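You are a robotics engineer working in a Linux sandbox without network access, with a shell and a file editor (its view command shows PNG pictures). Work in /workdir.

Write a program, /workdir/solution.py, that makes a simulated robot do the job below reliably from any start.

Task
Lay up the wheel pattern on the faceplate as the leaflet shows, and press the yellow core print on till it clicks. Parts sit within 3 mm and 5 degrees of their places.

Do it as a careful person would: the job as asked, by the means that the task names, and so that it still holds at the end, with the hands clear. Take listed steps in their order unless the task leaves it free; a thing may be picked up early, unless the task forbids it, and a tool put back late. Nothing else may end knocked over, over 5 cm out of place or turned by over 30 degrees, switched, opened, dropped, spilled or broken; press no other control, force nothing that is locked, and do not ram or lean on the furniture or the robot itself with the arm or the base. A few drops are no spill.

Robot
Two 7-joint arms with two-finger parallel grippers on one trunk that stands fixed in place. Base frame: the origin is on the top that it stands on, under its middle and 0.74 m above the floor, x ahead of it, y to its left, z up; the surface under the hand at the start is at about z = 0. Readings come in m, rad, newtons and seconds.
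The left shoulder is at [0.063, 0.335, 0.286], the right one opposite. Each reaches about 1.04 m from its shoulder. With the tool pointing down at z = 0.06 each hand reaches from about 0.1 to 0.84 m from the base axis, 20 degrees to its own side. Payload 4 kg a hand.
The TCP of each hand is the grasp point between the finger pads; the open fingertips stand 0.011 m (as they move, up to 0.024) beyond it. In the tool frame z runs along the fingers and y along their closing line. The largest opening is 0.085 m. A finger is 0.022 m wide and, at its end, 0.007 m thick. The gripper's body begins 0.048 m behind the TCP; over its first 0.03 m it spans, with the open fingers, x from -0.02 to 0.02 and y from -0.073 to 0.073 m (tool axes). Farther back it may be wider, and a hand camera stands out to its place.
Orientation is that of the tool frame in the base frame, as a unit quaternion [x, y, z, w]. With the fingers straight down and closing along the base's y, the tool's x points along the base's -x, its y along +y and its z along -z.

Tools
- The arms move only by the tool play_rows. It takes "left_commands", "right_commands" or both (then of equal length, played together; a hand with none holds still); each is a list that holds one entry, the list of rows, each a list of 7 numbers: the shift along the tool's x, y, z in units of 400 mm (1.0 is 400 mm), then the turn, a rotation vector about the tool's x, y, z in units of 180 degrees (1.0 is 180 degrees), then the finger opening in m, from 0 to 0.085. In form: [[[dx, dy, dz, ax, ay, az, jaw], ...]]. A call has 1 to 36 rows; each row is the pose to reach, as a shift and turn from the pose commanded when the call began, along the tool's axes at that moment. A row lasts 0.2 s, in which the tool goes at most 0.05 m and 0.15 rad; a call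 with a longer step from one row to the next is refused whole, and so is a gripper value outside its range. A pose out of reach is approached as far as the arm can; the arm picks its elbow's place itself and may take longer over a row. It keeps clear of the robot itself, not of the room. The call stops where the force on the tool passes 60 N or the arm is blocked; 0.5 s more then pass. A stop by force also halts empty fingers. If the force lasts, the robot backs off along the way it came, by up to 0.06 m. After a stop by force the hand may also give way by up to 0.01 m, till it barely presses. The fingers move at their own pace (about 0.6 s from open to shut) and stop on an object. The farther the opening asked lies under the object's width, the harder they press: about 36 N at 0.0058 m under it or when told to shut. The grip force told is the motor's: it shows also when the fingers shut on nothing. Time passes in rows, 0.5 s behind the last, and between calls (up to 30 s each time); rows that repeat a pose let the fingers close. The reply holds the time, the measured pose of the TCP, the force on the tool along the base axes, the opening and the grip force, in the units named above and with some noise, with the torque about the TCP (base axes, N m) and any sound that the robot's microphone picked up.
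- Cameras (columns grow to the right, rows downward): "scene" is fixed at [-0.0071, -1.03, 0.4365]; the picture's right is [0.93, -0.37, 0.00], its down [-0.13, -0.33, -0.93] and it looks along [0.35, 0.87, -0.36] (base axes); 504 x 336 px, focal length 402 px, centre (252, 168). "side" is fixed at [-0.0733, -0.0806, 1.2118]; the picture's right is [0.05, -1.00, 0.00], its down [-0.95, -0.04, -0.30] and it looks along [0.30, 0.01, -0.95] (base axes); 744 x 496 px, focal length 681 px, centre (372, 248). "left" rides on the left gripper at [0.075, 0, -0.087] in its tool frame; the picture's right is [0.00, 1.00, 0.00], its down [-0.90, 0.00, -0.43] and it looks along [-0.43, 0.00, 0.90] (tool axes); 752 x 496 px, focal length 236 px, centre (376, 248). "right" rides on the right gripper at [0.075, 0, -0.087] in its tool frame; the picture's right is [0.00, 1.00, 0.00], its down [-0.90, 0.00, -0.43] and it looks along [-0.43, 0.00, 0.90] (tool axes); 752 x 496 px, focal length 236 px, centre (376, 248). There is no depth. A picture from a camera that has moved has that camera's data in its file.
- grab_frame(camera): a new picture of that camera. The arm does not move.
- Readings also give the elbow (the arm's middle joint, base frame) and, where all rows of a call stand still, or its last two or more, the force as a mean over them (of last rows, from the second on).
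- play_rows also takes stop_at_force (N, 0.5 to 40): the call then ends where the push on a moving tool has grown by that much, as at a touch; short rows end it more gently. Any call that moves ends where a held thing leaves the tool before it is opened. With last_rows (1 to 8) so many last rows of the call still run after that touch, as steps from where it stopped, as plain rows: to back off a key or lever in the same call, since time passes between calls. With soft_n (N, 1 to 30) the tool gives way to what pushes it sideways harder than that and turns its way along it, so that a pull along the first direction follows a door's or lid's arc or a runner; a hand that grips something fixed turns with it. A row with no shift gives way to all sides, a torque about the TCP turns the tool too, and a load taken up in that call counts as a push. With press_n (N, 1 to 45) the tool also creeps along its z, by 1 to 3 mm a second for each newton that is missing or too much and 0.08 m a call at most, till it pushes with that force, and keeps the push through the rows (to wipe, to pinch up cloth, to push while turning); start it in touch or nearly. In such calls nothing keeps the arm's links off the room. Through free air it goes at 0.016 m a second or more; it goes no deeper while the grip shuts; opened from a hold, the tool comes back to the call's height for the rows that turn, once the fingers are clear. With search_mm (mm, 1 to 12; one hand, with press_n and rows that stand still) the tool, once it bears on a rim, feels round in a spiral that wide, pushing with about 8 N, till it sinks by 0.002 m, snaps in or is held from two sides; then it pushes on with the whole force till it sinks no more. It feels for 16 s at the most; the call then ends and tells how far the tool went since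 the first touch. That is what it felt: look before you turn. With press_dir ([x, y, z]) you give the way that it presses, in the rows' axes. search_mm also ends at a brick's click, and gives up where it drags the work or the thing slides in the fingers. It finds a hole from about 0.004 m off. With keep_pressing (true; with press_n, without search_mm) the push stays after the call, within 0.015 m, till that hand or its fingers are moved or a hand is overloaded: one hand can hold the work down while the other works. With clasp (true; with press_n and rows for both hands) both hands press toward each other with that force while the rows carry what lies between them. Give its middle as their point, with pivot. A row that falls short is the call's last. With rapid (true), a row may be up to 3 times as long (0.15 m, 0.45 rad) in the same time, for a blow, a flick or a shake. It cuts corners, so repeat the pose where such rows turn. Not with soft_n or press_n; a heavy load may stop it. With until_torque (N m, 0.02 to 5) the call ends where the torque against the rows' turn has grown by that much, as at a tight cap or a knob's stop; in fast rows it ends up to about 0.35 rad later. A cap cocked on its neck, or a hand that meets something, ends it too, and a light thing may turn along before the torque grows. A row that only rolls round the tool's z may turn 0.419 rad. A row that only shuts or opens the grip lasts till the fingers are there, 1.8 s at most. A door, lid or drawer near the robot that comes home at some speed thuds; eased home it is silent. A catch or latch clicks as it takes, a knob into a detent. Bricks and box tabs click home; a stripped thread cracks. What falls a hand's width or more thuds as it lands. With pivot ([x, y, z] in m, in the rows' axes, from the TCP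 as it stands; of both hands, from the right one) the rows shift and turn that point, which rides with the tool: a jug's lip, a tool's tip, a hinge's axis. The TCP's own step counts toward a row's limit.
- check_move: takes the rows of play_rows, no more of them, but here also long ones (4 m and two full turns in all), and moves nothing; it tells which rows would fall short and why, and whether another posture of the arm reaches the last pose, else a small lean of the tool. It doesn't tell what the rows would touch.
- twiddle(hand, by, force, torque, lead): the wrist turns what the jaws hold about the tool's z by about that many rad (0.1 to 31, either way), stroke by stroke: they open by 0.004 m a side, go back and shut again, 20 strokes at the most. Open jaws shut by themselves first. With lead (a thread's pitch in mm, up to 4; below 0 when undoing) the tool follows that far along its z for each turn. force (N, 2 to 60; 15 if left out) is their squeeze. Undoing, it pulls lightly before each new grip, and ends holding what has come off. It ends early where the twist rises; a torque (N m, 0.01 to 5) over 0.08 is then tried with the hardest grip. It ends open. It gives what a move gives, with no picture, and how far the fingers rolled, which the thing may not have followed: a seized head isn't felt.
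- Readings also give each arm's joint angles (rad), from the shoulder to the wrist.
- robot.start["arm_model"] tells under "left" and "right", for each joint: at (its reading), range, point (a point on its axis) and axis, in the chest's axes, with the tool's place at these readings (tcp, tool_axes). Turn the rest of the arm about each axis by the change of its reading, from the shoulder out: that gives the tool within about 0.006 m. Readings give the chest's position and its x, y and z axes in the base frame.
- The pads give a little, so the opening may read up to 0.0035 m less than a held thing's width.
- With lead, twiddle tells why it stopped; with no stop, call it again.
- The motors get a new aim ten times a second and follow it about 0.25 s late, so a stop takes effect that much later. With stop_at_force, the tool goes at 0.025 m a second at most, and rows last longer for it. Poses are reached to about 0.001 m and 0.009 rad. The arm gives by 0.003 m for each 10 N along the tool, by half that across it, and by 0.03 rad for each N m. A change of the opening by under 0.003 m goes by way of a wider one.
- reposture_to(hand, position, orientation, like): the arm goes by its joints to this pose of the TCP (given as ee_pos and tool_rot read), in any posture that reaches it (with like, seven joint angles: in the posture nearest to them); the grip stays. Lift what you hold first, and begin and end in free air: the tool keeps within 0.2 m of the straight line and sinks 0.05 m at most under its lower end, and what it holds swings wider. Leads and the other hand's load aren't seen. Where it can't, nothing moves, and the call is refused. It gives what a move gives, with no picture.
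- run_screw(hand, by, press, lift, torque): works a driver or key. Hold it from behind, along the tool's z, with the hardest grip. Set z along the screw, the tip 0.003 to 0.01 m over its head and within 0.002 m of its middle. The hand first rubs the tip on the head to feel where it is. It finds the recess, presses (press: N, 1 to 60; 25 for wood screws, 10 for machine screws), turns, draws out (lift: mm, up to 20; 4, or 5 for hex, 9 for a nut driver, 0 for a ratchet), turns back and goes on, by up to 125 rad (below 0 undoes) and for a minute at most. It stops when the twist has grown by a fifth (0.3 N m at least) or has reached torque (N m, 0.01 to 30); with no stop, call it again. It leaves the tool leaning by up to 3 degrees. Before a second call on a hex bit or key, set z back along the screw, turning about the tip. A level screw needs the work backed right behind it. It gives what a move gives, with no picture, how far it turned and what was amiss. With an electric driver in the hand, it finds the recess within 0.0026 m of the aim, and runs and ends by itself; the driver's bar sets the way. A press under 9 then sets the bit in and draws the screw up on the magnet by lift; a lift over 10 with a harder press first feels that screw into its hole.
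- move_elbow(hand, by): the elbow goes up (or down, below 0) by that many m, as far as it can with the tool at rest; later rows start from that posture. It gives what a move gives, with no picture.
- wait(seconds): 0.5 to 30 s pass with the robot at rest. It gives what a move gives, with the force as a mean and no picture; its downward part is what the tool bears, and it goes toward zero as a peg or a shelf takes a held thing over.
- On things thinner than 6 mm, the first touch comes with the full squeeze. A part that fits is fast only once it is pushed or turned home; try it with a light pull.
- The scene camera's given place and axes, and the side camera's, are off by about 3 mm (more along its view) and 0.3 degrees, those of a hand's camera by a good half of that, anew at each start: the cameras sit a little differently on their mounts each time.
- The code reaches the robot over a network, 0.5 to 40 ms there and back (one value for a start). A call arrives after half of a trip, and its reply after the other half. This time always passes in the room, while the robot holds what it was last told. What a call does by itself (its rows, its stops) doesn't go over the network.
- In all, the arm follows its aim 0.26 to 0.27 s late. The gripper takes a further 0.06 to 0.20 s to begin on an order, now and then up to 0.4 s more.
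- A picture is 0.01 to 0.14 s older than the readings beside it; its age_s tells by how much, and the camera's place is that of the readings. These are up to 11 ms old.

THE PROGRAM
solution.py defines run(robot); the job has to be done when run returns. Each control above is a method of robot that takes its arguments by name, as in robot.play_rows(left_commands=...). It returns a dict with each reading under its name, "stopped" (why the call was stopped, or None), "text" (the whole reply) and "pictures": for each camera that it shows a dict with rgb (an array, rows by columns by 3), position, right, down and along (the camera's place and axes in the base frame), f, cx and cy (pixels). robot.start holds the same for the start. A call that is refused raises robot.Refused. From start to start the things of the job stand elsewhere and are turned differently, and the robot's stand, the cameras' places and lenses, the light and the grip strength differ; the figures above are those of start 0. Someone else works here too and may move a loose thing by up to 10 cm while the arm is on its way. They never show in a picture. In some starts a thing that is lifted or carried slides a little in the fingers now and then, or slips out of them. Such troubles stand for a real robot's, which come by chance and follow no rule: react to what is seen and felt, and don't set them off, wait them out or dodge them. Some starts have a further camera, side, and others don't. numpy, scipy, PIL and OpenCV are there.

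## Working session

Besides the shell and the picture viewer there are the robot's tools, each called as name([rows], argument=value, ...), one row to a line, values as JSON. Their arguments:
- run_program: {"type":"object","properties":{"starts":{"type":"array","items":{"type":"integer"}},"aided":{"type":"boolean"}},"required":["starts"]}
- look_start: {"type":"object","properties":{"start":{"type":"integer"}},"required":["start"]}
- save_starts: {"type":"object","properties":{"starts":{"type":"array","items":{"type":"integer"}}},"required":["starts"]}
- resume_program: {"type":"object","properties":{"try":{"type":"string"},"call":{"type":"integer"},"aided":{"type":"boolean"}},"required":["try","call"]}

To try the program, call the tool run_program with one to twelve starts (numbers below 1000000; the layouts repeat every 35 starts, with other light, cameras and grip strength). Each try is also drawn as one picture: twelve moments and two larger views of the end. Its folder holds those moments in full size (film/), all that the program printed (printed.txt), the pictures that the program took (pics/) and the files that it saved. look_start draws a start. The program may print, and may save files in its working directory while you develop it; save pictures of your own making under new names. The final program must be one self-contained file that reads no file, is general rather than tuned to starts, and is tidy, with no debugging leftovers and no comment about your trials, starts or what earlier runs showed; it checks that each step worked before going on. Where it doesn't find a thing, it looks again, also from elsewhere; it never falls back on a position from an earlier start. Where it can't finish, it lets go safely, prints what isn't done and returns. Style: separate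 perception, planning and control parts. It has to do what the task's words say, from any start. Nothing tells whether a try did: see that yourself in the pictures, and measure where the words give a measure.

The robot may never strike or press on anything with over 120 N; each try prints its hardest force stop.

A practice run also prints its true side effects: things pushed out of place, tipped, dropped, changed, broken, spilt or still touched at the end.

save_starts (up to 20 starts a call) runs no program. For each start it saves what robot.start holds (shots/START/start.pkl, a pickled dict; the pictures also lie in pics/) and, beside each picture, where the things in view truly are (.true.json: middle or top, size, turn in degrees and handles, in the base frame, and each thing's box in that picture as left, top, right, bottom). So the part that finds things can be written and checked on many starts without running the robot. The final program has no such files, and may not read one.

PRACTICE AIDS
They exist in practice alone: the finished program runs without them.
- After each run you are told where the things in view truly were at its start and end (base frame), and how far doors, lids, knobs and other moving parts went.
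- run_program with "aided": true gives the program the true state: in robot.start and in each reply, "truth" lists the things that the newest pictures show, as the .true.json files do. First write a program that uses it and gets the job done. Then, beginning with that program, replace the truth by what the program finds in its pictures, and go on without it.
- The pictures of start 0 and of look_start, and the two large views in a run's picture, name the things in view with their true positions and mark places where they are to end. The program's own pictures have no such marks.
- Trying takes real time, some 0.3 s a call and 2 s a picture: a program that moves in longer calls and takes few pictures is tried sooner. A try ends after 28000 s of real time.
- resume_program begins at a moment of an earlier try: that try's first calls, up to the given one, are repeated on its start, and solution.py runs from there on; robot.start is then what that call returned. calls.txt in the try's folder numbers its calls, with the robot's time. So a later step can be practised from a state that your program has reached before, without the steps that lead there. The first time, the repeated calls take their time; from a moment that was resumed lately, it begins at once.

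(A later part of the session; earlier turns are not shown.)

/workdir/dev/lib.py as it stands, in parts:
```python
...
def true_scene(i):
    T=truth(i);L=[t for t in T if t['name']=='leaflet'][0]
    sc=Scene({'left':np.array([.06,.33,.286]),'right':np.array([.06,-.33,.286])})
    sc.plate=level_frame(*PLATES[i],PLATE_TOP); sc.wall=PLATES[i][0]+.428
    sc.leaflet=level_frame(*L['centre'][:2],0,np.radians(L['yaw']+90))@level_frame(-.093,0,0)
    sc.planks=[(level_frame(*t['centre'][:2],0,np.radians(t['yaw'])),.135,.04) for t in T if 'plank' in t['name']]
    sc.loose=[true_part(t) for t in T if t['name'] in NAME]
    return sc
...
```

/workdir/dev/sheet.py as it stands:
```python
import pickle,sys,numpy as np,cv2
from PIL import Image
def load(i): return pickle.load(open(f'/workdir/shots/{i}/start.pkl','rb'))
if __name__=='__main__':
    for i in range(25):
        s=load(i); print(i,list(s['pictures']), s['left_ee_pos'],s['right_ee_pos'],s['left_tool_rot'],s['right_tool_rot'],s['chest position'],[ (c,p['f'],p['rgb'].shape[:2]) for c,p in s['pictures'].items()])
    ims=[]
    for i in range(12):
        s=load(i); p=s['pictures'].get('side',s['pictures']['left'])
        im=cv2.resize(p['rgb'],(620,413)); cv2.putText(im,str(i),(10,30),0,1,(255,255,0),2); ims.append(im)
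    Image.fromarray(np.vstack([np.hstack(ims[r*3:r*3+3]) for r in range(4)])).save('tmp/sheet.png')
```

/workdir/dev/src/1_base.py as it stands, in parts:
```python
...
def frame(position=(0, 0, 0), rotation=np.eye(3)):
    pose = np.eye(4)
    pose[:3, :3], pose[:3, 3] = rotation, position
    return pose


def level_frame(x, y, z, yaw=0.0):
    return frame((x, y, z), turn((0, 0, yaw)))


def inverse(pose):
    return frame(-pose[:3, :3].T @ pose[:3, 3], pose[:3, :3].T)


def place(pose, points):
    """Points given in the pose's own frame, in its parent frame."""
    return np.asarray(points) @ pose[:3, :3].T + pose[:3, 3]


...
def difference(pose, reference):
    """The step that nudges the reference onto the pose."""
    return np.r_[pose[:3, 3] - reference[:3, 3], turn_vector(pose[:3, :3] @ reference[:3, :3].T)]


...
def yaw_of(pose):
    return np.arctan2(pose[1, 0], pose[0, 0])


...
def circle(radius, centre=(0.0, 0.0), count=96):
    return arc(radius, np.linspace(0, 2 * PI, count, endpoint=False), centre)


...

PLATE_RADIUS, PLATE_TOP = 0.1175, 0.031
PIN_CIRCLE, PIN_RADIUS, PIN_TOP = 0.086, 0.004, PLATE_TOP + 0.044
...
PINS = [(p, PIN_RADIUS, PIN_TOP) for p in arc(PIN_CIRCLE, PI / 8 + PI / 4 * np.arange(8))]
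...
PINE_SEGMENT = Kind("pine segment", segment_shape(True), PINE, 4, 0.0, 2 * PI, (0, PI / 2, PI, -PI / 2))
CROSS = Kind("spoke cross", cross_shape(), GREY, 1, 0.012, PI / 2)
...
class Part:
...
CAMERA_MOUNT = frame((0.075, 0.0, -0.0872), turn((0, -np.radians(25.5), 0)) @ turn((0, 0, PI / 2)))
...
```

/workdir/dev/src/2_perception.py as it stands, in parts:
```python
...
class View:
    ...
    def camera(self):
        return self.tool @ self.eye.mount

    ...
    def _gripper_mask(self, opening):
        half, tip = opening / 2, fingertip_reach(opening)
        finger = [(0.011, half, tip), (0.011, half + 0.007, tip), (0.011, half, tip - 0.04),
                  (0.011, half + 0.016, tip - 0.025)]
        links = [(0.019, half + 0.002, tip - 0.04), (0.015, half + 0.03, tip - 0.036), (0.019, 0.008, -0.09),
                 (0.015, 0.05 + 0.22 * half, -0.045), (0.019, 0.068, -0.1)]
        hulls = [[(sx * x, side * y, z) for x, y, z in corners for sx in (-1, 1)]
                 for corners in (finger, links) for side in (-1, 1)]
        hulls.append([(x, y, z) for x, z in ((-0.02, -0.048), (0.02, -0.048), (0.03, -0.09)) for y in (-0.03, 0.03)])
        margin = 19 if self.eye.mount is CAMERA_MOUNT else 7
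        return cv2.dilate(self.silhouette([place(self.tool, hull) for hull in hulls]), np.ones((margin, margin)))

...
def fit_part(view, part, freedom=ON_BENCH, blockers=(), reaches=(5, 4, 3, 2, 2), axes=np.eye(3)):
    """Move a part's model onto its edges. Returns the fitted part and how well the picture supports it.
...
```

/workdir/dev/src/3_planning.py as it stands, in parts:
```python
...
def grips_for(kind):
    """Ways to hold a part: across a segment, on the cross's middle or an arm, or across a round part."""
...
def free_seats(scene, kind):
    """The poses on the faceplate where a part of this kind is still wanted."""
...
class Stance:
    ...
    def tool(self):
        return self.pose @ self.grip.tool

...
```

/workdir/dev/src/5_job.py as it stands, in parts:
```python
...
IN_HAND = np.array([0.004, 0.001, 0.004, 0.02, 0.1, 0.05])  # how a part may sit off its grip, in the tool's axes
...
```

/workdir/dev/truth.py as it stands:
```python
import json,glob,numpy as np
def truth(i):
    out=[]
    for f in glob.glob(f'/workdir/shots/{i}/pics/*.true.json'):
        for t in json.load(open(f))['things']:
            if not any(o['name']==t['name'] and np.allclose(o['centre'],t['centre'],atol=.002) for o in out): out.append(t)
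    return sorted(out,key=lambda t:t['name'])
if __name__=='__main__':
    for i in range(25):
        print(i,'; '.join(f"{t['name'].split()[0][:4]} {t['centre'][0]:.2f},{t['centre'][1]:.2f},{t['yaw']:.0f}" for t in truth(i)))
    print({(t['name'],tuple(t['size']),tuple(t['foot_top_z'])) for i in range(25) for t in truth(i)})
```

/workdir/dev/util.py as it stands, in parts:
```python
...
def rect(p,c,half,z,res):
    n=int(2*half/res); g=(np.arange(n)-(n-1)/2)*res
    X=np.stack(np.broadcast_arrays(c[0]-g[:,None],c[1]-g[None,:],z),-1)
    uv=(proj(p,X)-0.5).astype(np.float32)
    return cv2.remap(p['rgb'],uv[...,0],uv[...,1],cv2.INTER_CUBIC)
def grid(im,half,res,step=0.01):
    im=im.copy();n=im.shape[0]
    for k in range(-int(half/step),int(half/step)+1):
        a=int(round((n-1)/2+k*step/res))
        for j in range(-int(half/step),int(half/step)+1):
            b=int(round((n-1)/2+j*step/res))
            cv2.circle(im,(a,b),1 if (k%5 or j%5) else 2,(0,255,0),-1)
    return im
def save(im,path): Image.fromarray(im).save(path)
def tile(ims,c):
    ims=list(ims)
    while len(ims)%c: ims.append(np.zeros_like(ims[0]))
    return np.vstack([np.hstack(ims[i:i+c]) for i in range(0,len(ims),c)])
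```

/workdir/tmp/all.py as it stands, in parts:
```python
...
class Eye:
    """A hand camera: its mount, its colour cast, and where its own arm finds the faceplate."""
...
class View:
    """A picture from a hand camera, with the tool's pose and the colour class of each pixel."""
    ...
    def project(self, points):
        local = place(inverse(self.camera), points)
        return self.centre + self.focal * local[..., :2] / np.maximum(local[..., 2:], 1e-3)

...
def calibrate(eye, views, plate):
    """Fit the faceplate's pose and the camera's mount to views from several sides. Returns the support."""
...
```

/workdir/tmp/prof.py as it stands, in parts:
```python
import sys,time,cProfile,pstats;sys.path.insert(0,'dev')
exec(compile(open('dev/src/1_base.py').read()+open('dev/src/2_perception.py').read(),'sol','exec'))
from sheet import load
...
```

View /workdir/runs/007_start0/film.png

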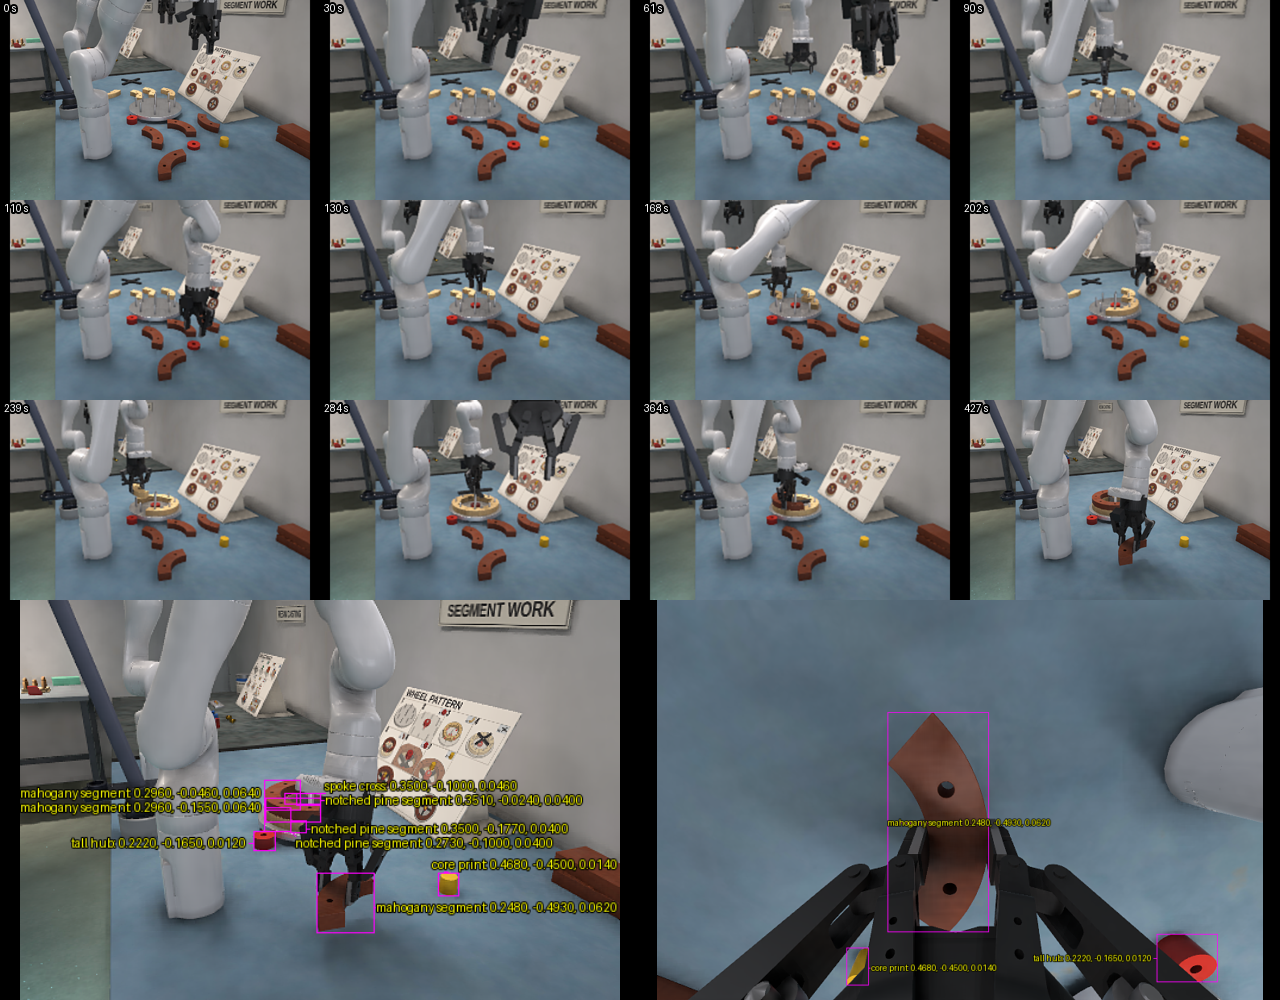

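```bash
cd /workdir; sed -E 's/\{"(left|right) joints allow[^}]*\}//' runs/007_start0/log.txt | cut -c1-200 | sed -n '200,300p' | grep -v "play r [3-8]  t"
```

```text
  192 pic right
fit_part [0.0s] ('mahogany segment', 'support', np.float64(0.98), array([-1.9, -2.1, -2.8, -0.6,  0.9, -0.9]))
  194 play r 7 {'stop_at_force': 10} t 331.2 [0.2884, -0.0402, 0.0794] w 0.0367 F [1.8, -0.4, 7.9] q [ 0.5  0.6 -0.6  2.1  0.5  0.7 -0.6]  
  197 pic right
fit_part [0.0s] ('mahogany segment', 'support', np.float64(0.92), array([-0.2,  0.8, -0.3,  1.2,  1. ,  0.1]))
seat [0.6s] True
choose [1.3s] ('mahogany segment', [('right', np.float64(0.3), array([ 0.487, -0.299,  0.027]), array([-94.,   0.,  -0.])), ('right', np.float64(0.3), array([ 0.289, -0.161,  0.082]), array([-82.,   0
  202 play r 31  t 344.6 [0.4866, -0.3003, 0.077] w 0.0526 F [-0.1, 0.0, -0.3] q [ 0.1  0.6  0.   1.9 -0.   0.7 -1.6]  
  203 pic right
update_loose_parts [0.3s] low  0.214,-0.170,-0; core 0.467,-0.450,0; maho 0.248,-0.492,127; maho 0.252,-0.329,1; maho 0.495,-0.299,-180
  205 play r 8 {'stop_at_force': 8} t 348.6 [0.4855, -0.2989, 0.0275] w 0.0526 F [-0.4, 0.4, 0.4] q [ 0.1  0.7  0.   1.9 -0.   0.5 -1.6]  
pick_up [0.6s] True
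  209 play r 15  t 355.2 [0.2893, -0.1611, 0.1267] w 0.037 F [0.4, -0.5, -1.4] q [ 0.4  0.3 -0.2  2.3  0.1  0.6 -1.5]  
  210 pic right
fit_part [0.0s] ('mahogany segment', 'support', np.float64(0.72), array([ 1.9, -3.3,  6.2, -1.9, -1.5, -0.7]))
  212 play r 7 {'stop_at_force': 10} t 357.7 [0.2871, -0.1584, 0.1007] w 0.037 F [-0.1, -0.3, 0.3] q [ 0.4  0.3 -0.3  2.3  0.1  0.5 -1.5] stopped in row 2 (right hand): the force on the tool changed b
  214 pic right
fit_part [0.0s] ('mahogany segment', 'support', np.float64(0.97), array([-2.4,  3.3, -3.7,  2.4,  1.1,  0.8]))
  216 play r 7 {'stop_at_force': 10} t 362.7 [0.2898, -0.1609, 0.0789] w 0.037 F [-0.2, 0.1, 0.5] q [ 0.5  0.4 -0.2  2.3  0.2  0.4 -1.6] stopped in row 7 (right hand): the force on the tool changed by
  219 pic right
fit_part [0.0s] ('mahogany segment', 'support', np.float64(0.99), array([ 0.5, -0.2, -0.8,  0.3,  0.1,  0.1]))
seat [0.6s] True
  221 play r 30  t 373.3 [0.2166, -0.7049, 0.3504] w 0.0449 F [-0.8, 0.1, 0.0] q [-0.6  0.1  0.5  1.6  0.1  1.3 -0.9]  
  222 repo r 0  t 375.1 [0.2166, -0.7048, 0.35] w 0.0449 F [0.5, -0.7, -0.8] q [-0.9  0.1  0.1  1.6  0.2  1.3 -1. ]  
choose [1.0s] ('mahogany segment', [('left', np.float64(0.4), array([ 0.262, -0.326,  0.029]), array([-17.,  -0.,  10.])), ('left', np.float64(0.3), array([ 0.409, -0.038,  0.084]), array([ 2., -0., 1
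  225 play l 3  t 376.3 [0.2644, 0.7092, 0.3497] w 0.0519 F [-1.2, -0.5, -0.2] q [-0.8  0.1  0.3  1.6 -0.   1.2 -0.2]  
  227 play l 36  t 384.2 [0.5424, -0.0667, 0.1448] w 0.0519 F [0.2, 0.3, 0.1] q [ 0.5  0.8 -0.4  1.3  0.3  1.  -0. ]  
  228 play l 21  t 388.9 [0.2607, -0.3267, 0.0784] w 0.0519 F [-0.7, 0.6, -1.2] q [ 1.1  1.  -0.5  1.   0.4  1.   0.1]  
  229 pic left
update_loose_parts [0.1s] low  0.214,-0.170,-0; core 0.467,-0.450,0; maho 0.248,-0.492,127; maho 0.255,-0.328,1
  230 play l 4  t 390.6 [0.265, -0.3242, 0.0599] w 0.0519 F [0.5, 1.1, -0.7] q [ 1.1  1.1 -0.5  1.   0.4  1.   0.1]  
  231 play l 8 {'stop_at_force': 8} t 392.9 [0.2655, -0.3238, 0.0274] w 0.0519 F [-0.7, 0.0, -0.2] q [ 1.1  1.1 -0.4  1.1  0.4  0.9  0.1]  
  232 play l 3  t 394.2 [0.2652, -0.325, 0.0282] w 0.0373 F [1.0, -0.2, 1.5] q [ 1.1  1.1 -0.4  1.1  0.4  0.9  0.1]  
  233 play l 5  t 395.8 [0.265, -0.3245, 0.0784] w 0.0373 F [-0.1, -0.1, -1.0] q [ 1.1  1.  -0.5  1.   0.4  1.   0.1]  
pick_up [0.4s] True
  235 play l 21  t 400.6 [0.4094, -0.0364, 0.1297] w 0.0373 F [-0.1, -1.2, -0.8] q [ 0.6  0.6 -0.3  1.8  0.3  0.7 -0.3]  
  236 pic left
fit_part [0.0s] ('mahogany segment', 'support', np.float64(0.99), array([ 0.1,  0.4,  3.2,  0.1,  0.5, -0.3]))
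  237 play l 4  t 402.1 [0.4086, -0.0384, 0.1057] w 0.0373 F [0.2, 0.1, -1.2] q [ 0.6  0.6 -0.3  1.8  0.3  0.6 -0.3]  
  238 play l 7 {'stop_at_force': 10} t 404.1 [0.4085, -0.0382, 0.0802] w 0.0373 F [0.7, 1.0, 4.1] q [ 0.6  0.7 -0.3  1.8  0.3  0.5 -0.3]  
  239 play l 3  t 405.8 [0.4085, -0.0382, 0.0802] w 0.0448 F [-0.1, 1.1, -0.3] q [ 0.6  0.7 -0.3  1.8  0.3  0.5 -0.3]  
  240 play l 4  t 407.2 [0.4082, -0.0373, 0.1128] w 0.0448 F [0.5, -1.2, 0.0] q [ 0.6  0.6 -0.3  1.8  0.3  0.6 -0.3]  
  241 pic left
fit_part [0.0s] ('mahogany segment', 'support', np.float64(0.94), array([-0.4,  0. , -0.3, -0.1,  0.1, -0. ]))
seat [0.4s] True
  243 play l 34  t 415.3 [0.2719, 0.7038, 0.3507] w 0.0448 F [0.1, 0.9, -0.3] q [-0.7  0.1  0.4  1.6 -0.1  1.2  0. ]  
choose [0.6s] ('mahogany segment', [('right', np.float64(0.6), array([ 0.244, -0.483,  0.029]), array([-115.,   -0.,   10.])), ('right', np.float64(0.3), array([ 0.409, -0.163,  0.084]), array([22., -
  248 play r 12  t 419.7 [0.2443, -0.4828, 0.0803] w 0.0518 F [-0.9, 0.3, 0.0] q [-0.4  0.4  0.1  2.4  0.3  0.4 -2.3]  
  249 pic right
update_loose_parts [0.1s] low  0.214,-0.170,-0; core 0.467,-0.450,0; maho 0.248,-0.493,128
  251 play r 8 {'stop_at_force': 8} t 423.4 [0.2451, -0.4835, 0.0282] w 0.0518 F [0.6, 0.7, 0.1] q [-0.4  0.5  0.2  2.5  0.4  0.2 -2.4]  
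pick_up [0.3s] True
  254 check right right hand would fall short: row 21, 22 (row 21: joint 6, 7 at its end (1 is at the shoulder); short by 0.006 m and 1.501 rad; another posture of the arm reaches the last pose)
  255 check right right hand would fall short: row 21, 22 (row 21: joint 6, 7 at its end (1 is at the shoulder); short by 0.006 m and 1.484 rad; another posture of the arm reaches the last pose)
  256 check right right hand would fall short: row 21, 22 (row 21: joint 6, 7 at its end (1 is at the shoulder); short by 0.006 m and 1.501 rad; another posture of the arm reaches the last pose)
  257 check right right hand would fall short: row 21, 22 (row 21: joint 6, 7 at its end (1 is at the shoulder); short by 0.007 m and 1.501 rad; another posture of the arm reaches the last pose)
seat [0.2s] False
```

```bash
cd /workdir; cat >> dev/lib.py <<'E'
class Run:
    def __init__(s,name):
        d=glob.glob(f'/workdir/runs/{name:03d}_*')[0] if isinstance(name,int) else name
        s.rec=pickle.load(open(d+'/rec.pkl','rb'));s.eyes={'left':Eye(),'right':Eye()}
        s.pics=[n for n,(a,k,r) in enumerate(s.rec) if a=='grab_frame']
        for side in s.eyes:
            first=[n for n in s.pics if s.rec[n][1]['camera']==side]
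            if first: s.view(first[0])
    def pic(s,n):
        side=s.rec[n][1]['camera'];p=dict(s.rec[n][2]['pictures'][side]);p['rgb']=cv2.imdecode(p['rgb'],1);return side,p
    def reading(s,n,key):
        return next(s.rec[m][2][key] for m in range(n,-1,-1) if isinstance(s.rec[m][2],dict) and key in s.rec[m][2])
    def view(s,n):
        side,p=s.pic(n);return View(p,s.eyes[side],s.reading(n,side+'_width'))
E
sed -i 's/PLATE_RADIUS, PLATE_TOP = 0.1175, 0.031/PLATE_RADIUS, PLATE_TOP = 0.1175, 0.028/' dev/src/1_base.py
cat > tmp/t1.py <<'E'
import sys;sys.path.insert(0,'/workdir/dev')
from lib import *
R=Run(7)
for side,ns in (('left',(20,23,26)),('right',(33,36,39))):
    e=R.eyes[side];vs=[R.view(n) for n in ns]
    print(calibrate(e,vs,level_frame(.352,-.1,PLATE_TOP)),e.plate[:3,3],np.degrees(yaw_of(e.plate)),difference(e.mount,CAMERA_MOUNT)*1000)
ims=[]
for n in (23,52,70,163,188,210):
    v=R.view(n);im=v.rgb.astype(np.uint8).copy()
    im[cv2.Canny(v.gripper*255,1,1)>0]=(255,0,255)
    if n==23:
        for c,r,top in PINS:
            u=v.project(place(v.eye.plate,[*c,top-PLATE_TOP]));cv2.circle(im,tuple(np.int32(u+.5)),0,(0,255,0),-1)
    ims.append(im[:,126:626])
util.save(util.tile(ims,3),'/workdir/tmp/a.png')
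E
python tmp/t1.py
```

```text
0.9962778699097107 [ 0.3496 -0.1001  0.028 ] -0.07663829685878705 [-1.2741  0.0582 -0.3611  0.7543 -1.0901 -0.011 ]
0.9963099630996309 [ 0.35   -0.1005  0.028 ] -0.13206421446265637 [ 0.5674  1.4486 -0.7204  1.7707  0.4916 -0.0508]
```

View /workdir/tmp/a.png

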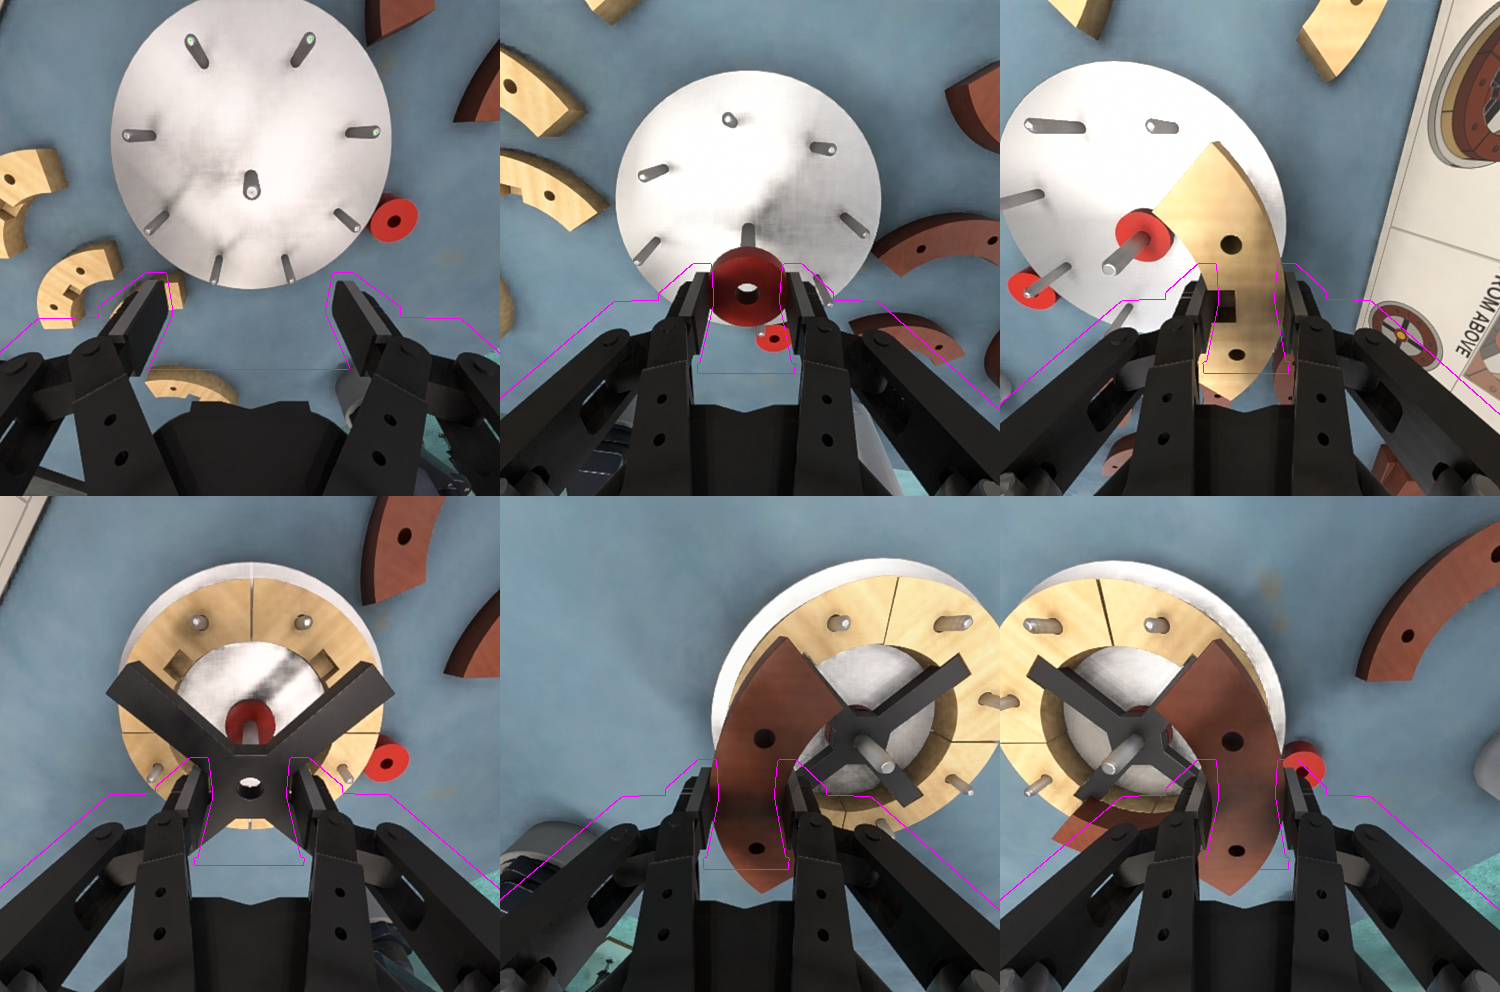

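```bash
cd /workdir; python - <<'E'
p='dev/src/2_perception.py'; s=open(p).read()
a=s.index('        finger = [(0.011, half, tip)'); b=s.index('        margin = 19 if')
s=s[:a]+'''        finger = [(0.009, half, tip), (0.009, half + 0.007, tip), (0.011, half, tip - 0.04),
                  (0.009, half + 0.016, tip - 0.025)]
        inner_link = [(0.018, half + 0.002, tip - 0.042), (0.018, half + 0.012, tip - 0.042), (0.018, 0.008, -0.09)]
        outer_link = [(0.009, half + 0.002, tip - 0.036), (0.009, half + 0.028, tip - 0.036),
                      (0.012, 0.05 + 0.22 * half, -0.048), (0.019, 0.068, -0.1), (0.019, 0.008, -0.09)]
        hulls = [[(sx * x, side * y, z) for x, y, z in corners for sx in (-1, 1)]
                 for corners in (finger, inner_link, outer_link) for side in (-1, 1)]
        hulls.append([(x, y, z) for x, z in ((-0.02, -0.048), (0.012, -0.048), (0.03, -0.09)) for y in (-0.03, 0.03)])
'''+s[b:]
open(p,'w').write(s)
E
cat > tmp/t1.py <<'E'
import sys;sys.path.insert(0,'/workdir/dev')
from lib import *
R=Run(7)
for side,ns in (('left',(20,23,26)),('right',(33,36,39))):
    e=R.eyes[side];vs=[R.view(n) for n in ns]
    calibrate(e,vs,level_frame(.352,-.1,PLATE_TOP))
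mm=lambda s:np.r_[s[:3]*1000,np.degrees(s[3:])].round(2)
sc=true_scene(0);sc.plate=R.eyes['left'].plate
g=grips_for(CROSS)[0]
for n,m in ((163,165),(167,169)):
    v=R.view(n)
    c,s=fit_part(v,Part(CROSS,v.tool@inverse(g.tool)),IN_HAND,reaches=(10,7,5,3,2,2),axes=v.tool[:3,:3])
    held=inverse(v.tool)@c.pose;print('held',s,mm(difference(held,inverse(g.tool))))
    T=frame(R.reading(m,'left_ee_pos'),Rotation.from_quat(R.reading(m,'left_tool_rot')).as_matrix())
    P=inverse(sc.plate)@T@held;print('cross at stop',P[:3,3]*1000,np.degrees(yaw_of(P)),R.reading(m,'left_torque'))
    for seat in free_seats(sc,PINE_SEGMENT):
        p,s=fit_part(v,Part(PINE_SEGMENT,seat),np.array([.002,.002,1e-4,1e-4,1e-4,.03]),[c.distance,sc.plate_distance],reaches=(3,2,2))
        print(round(np.degrees(yaw_of(seat))),round(s,2),mm(difference(inverse(seat)@p.pose,np.eye(4))))
ims=[]
for n in (23,52,70,163,188,172):
    v=R.view(n);im=v.rgb.astype(np.uint8).copy()
    im[cv2.Canny(v.gripper*255,1,1)>0]=(255,0,255)
    ims.append(im[:,126:626])
util.save(util.tile(ims,3),'/workdir/tmp/a.png')
v=R.view(172);pl=v.eye.plate
p=dict(position=v.position,right=v.camera[:3,0],down=v.camera[:3,1],along=v.camera[:3,2],f=v.focal,cx=376,cy=248,rgb=v.rgb.astype(np.uint8))
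util.save(util.grid(util.rect(p,pl[:2,3],.11,PLATE_TOP+.024,.0002),.11,.0002),'/workdir/tmp/b.png')
E
python tmp/t1.py
```

```text
held 0.9337349397590361 [-0.07  0.03  0.77 -0.35 -0.1  -0.09]
cross at stop [ 0.2648 -0.0248 18.0873] -90.36778079471185 [-0.05, -0.08, -0.03]
0 0.87 [ 0.2  -0.23  0.01  0.   -0.    0.13]
90 0.61 [ 0.46 -0.5   0.   -0.   -0.    0.07]
180 0.63 [ 0.18  0.6   0.01  0.   -0.    0.22]
-90 0.88 [ 0.81  0.45  0.   -0.   -0.    0.13]
held 0.9578313253012049 [-0.63  0.24  0.66 -1.5  -4.29 -0.01]
cross at stop [ 0.5372 -0.2327 11.8179] -90.23508081907434 [0.16, 0.01, 0.05]
0 0.87 [-0.29 -0.25 -0.01 -0.   -0.    0.08]
90 0.59 [ 0.1  -0.72  0.   -0.   -0.   -0.26]
180 0.66 [ 0.36  0.44 -0.    0.   -0.    0.2 ]
-90 0.88 [ 0.58 -0.34 -0.02  0.   -0.    0.08]
```

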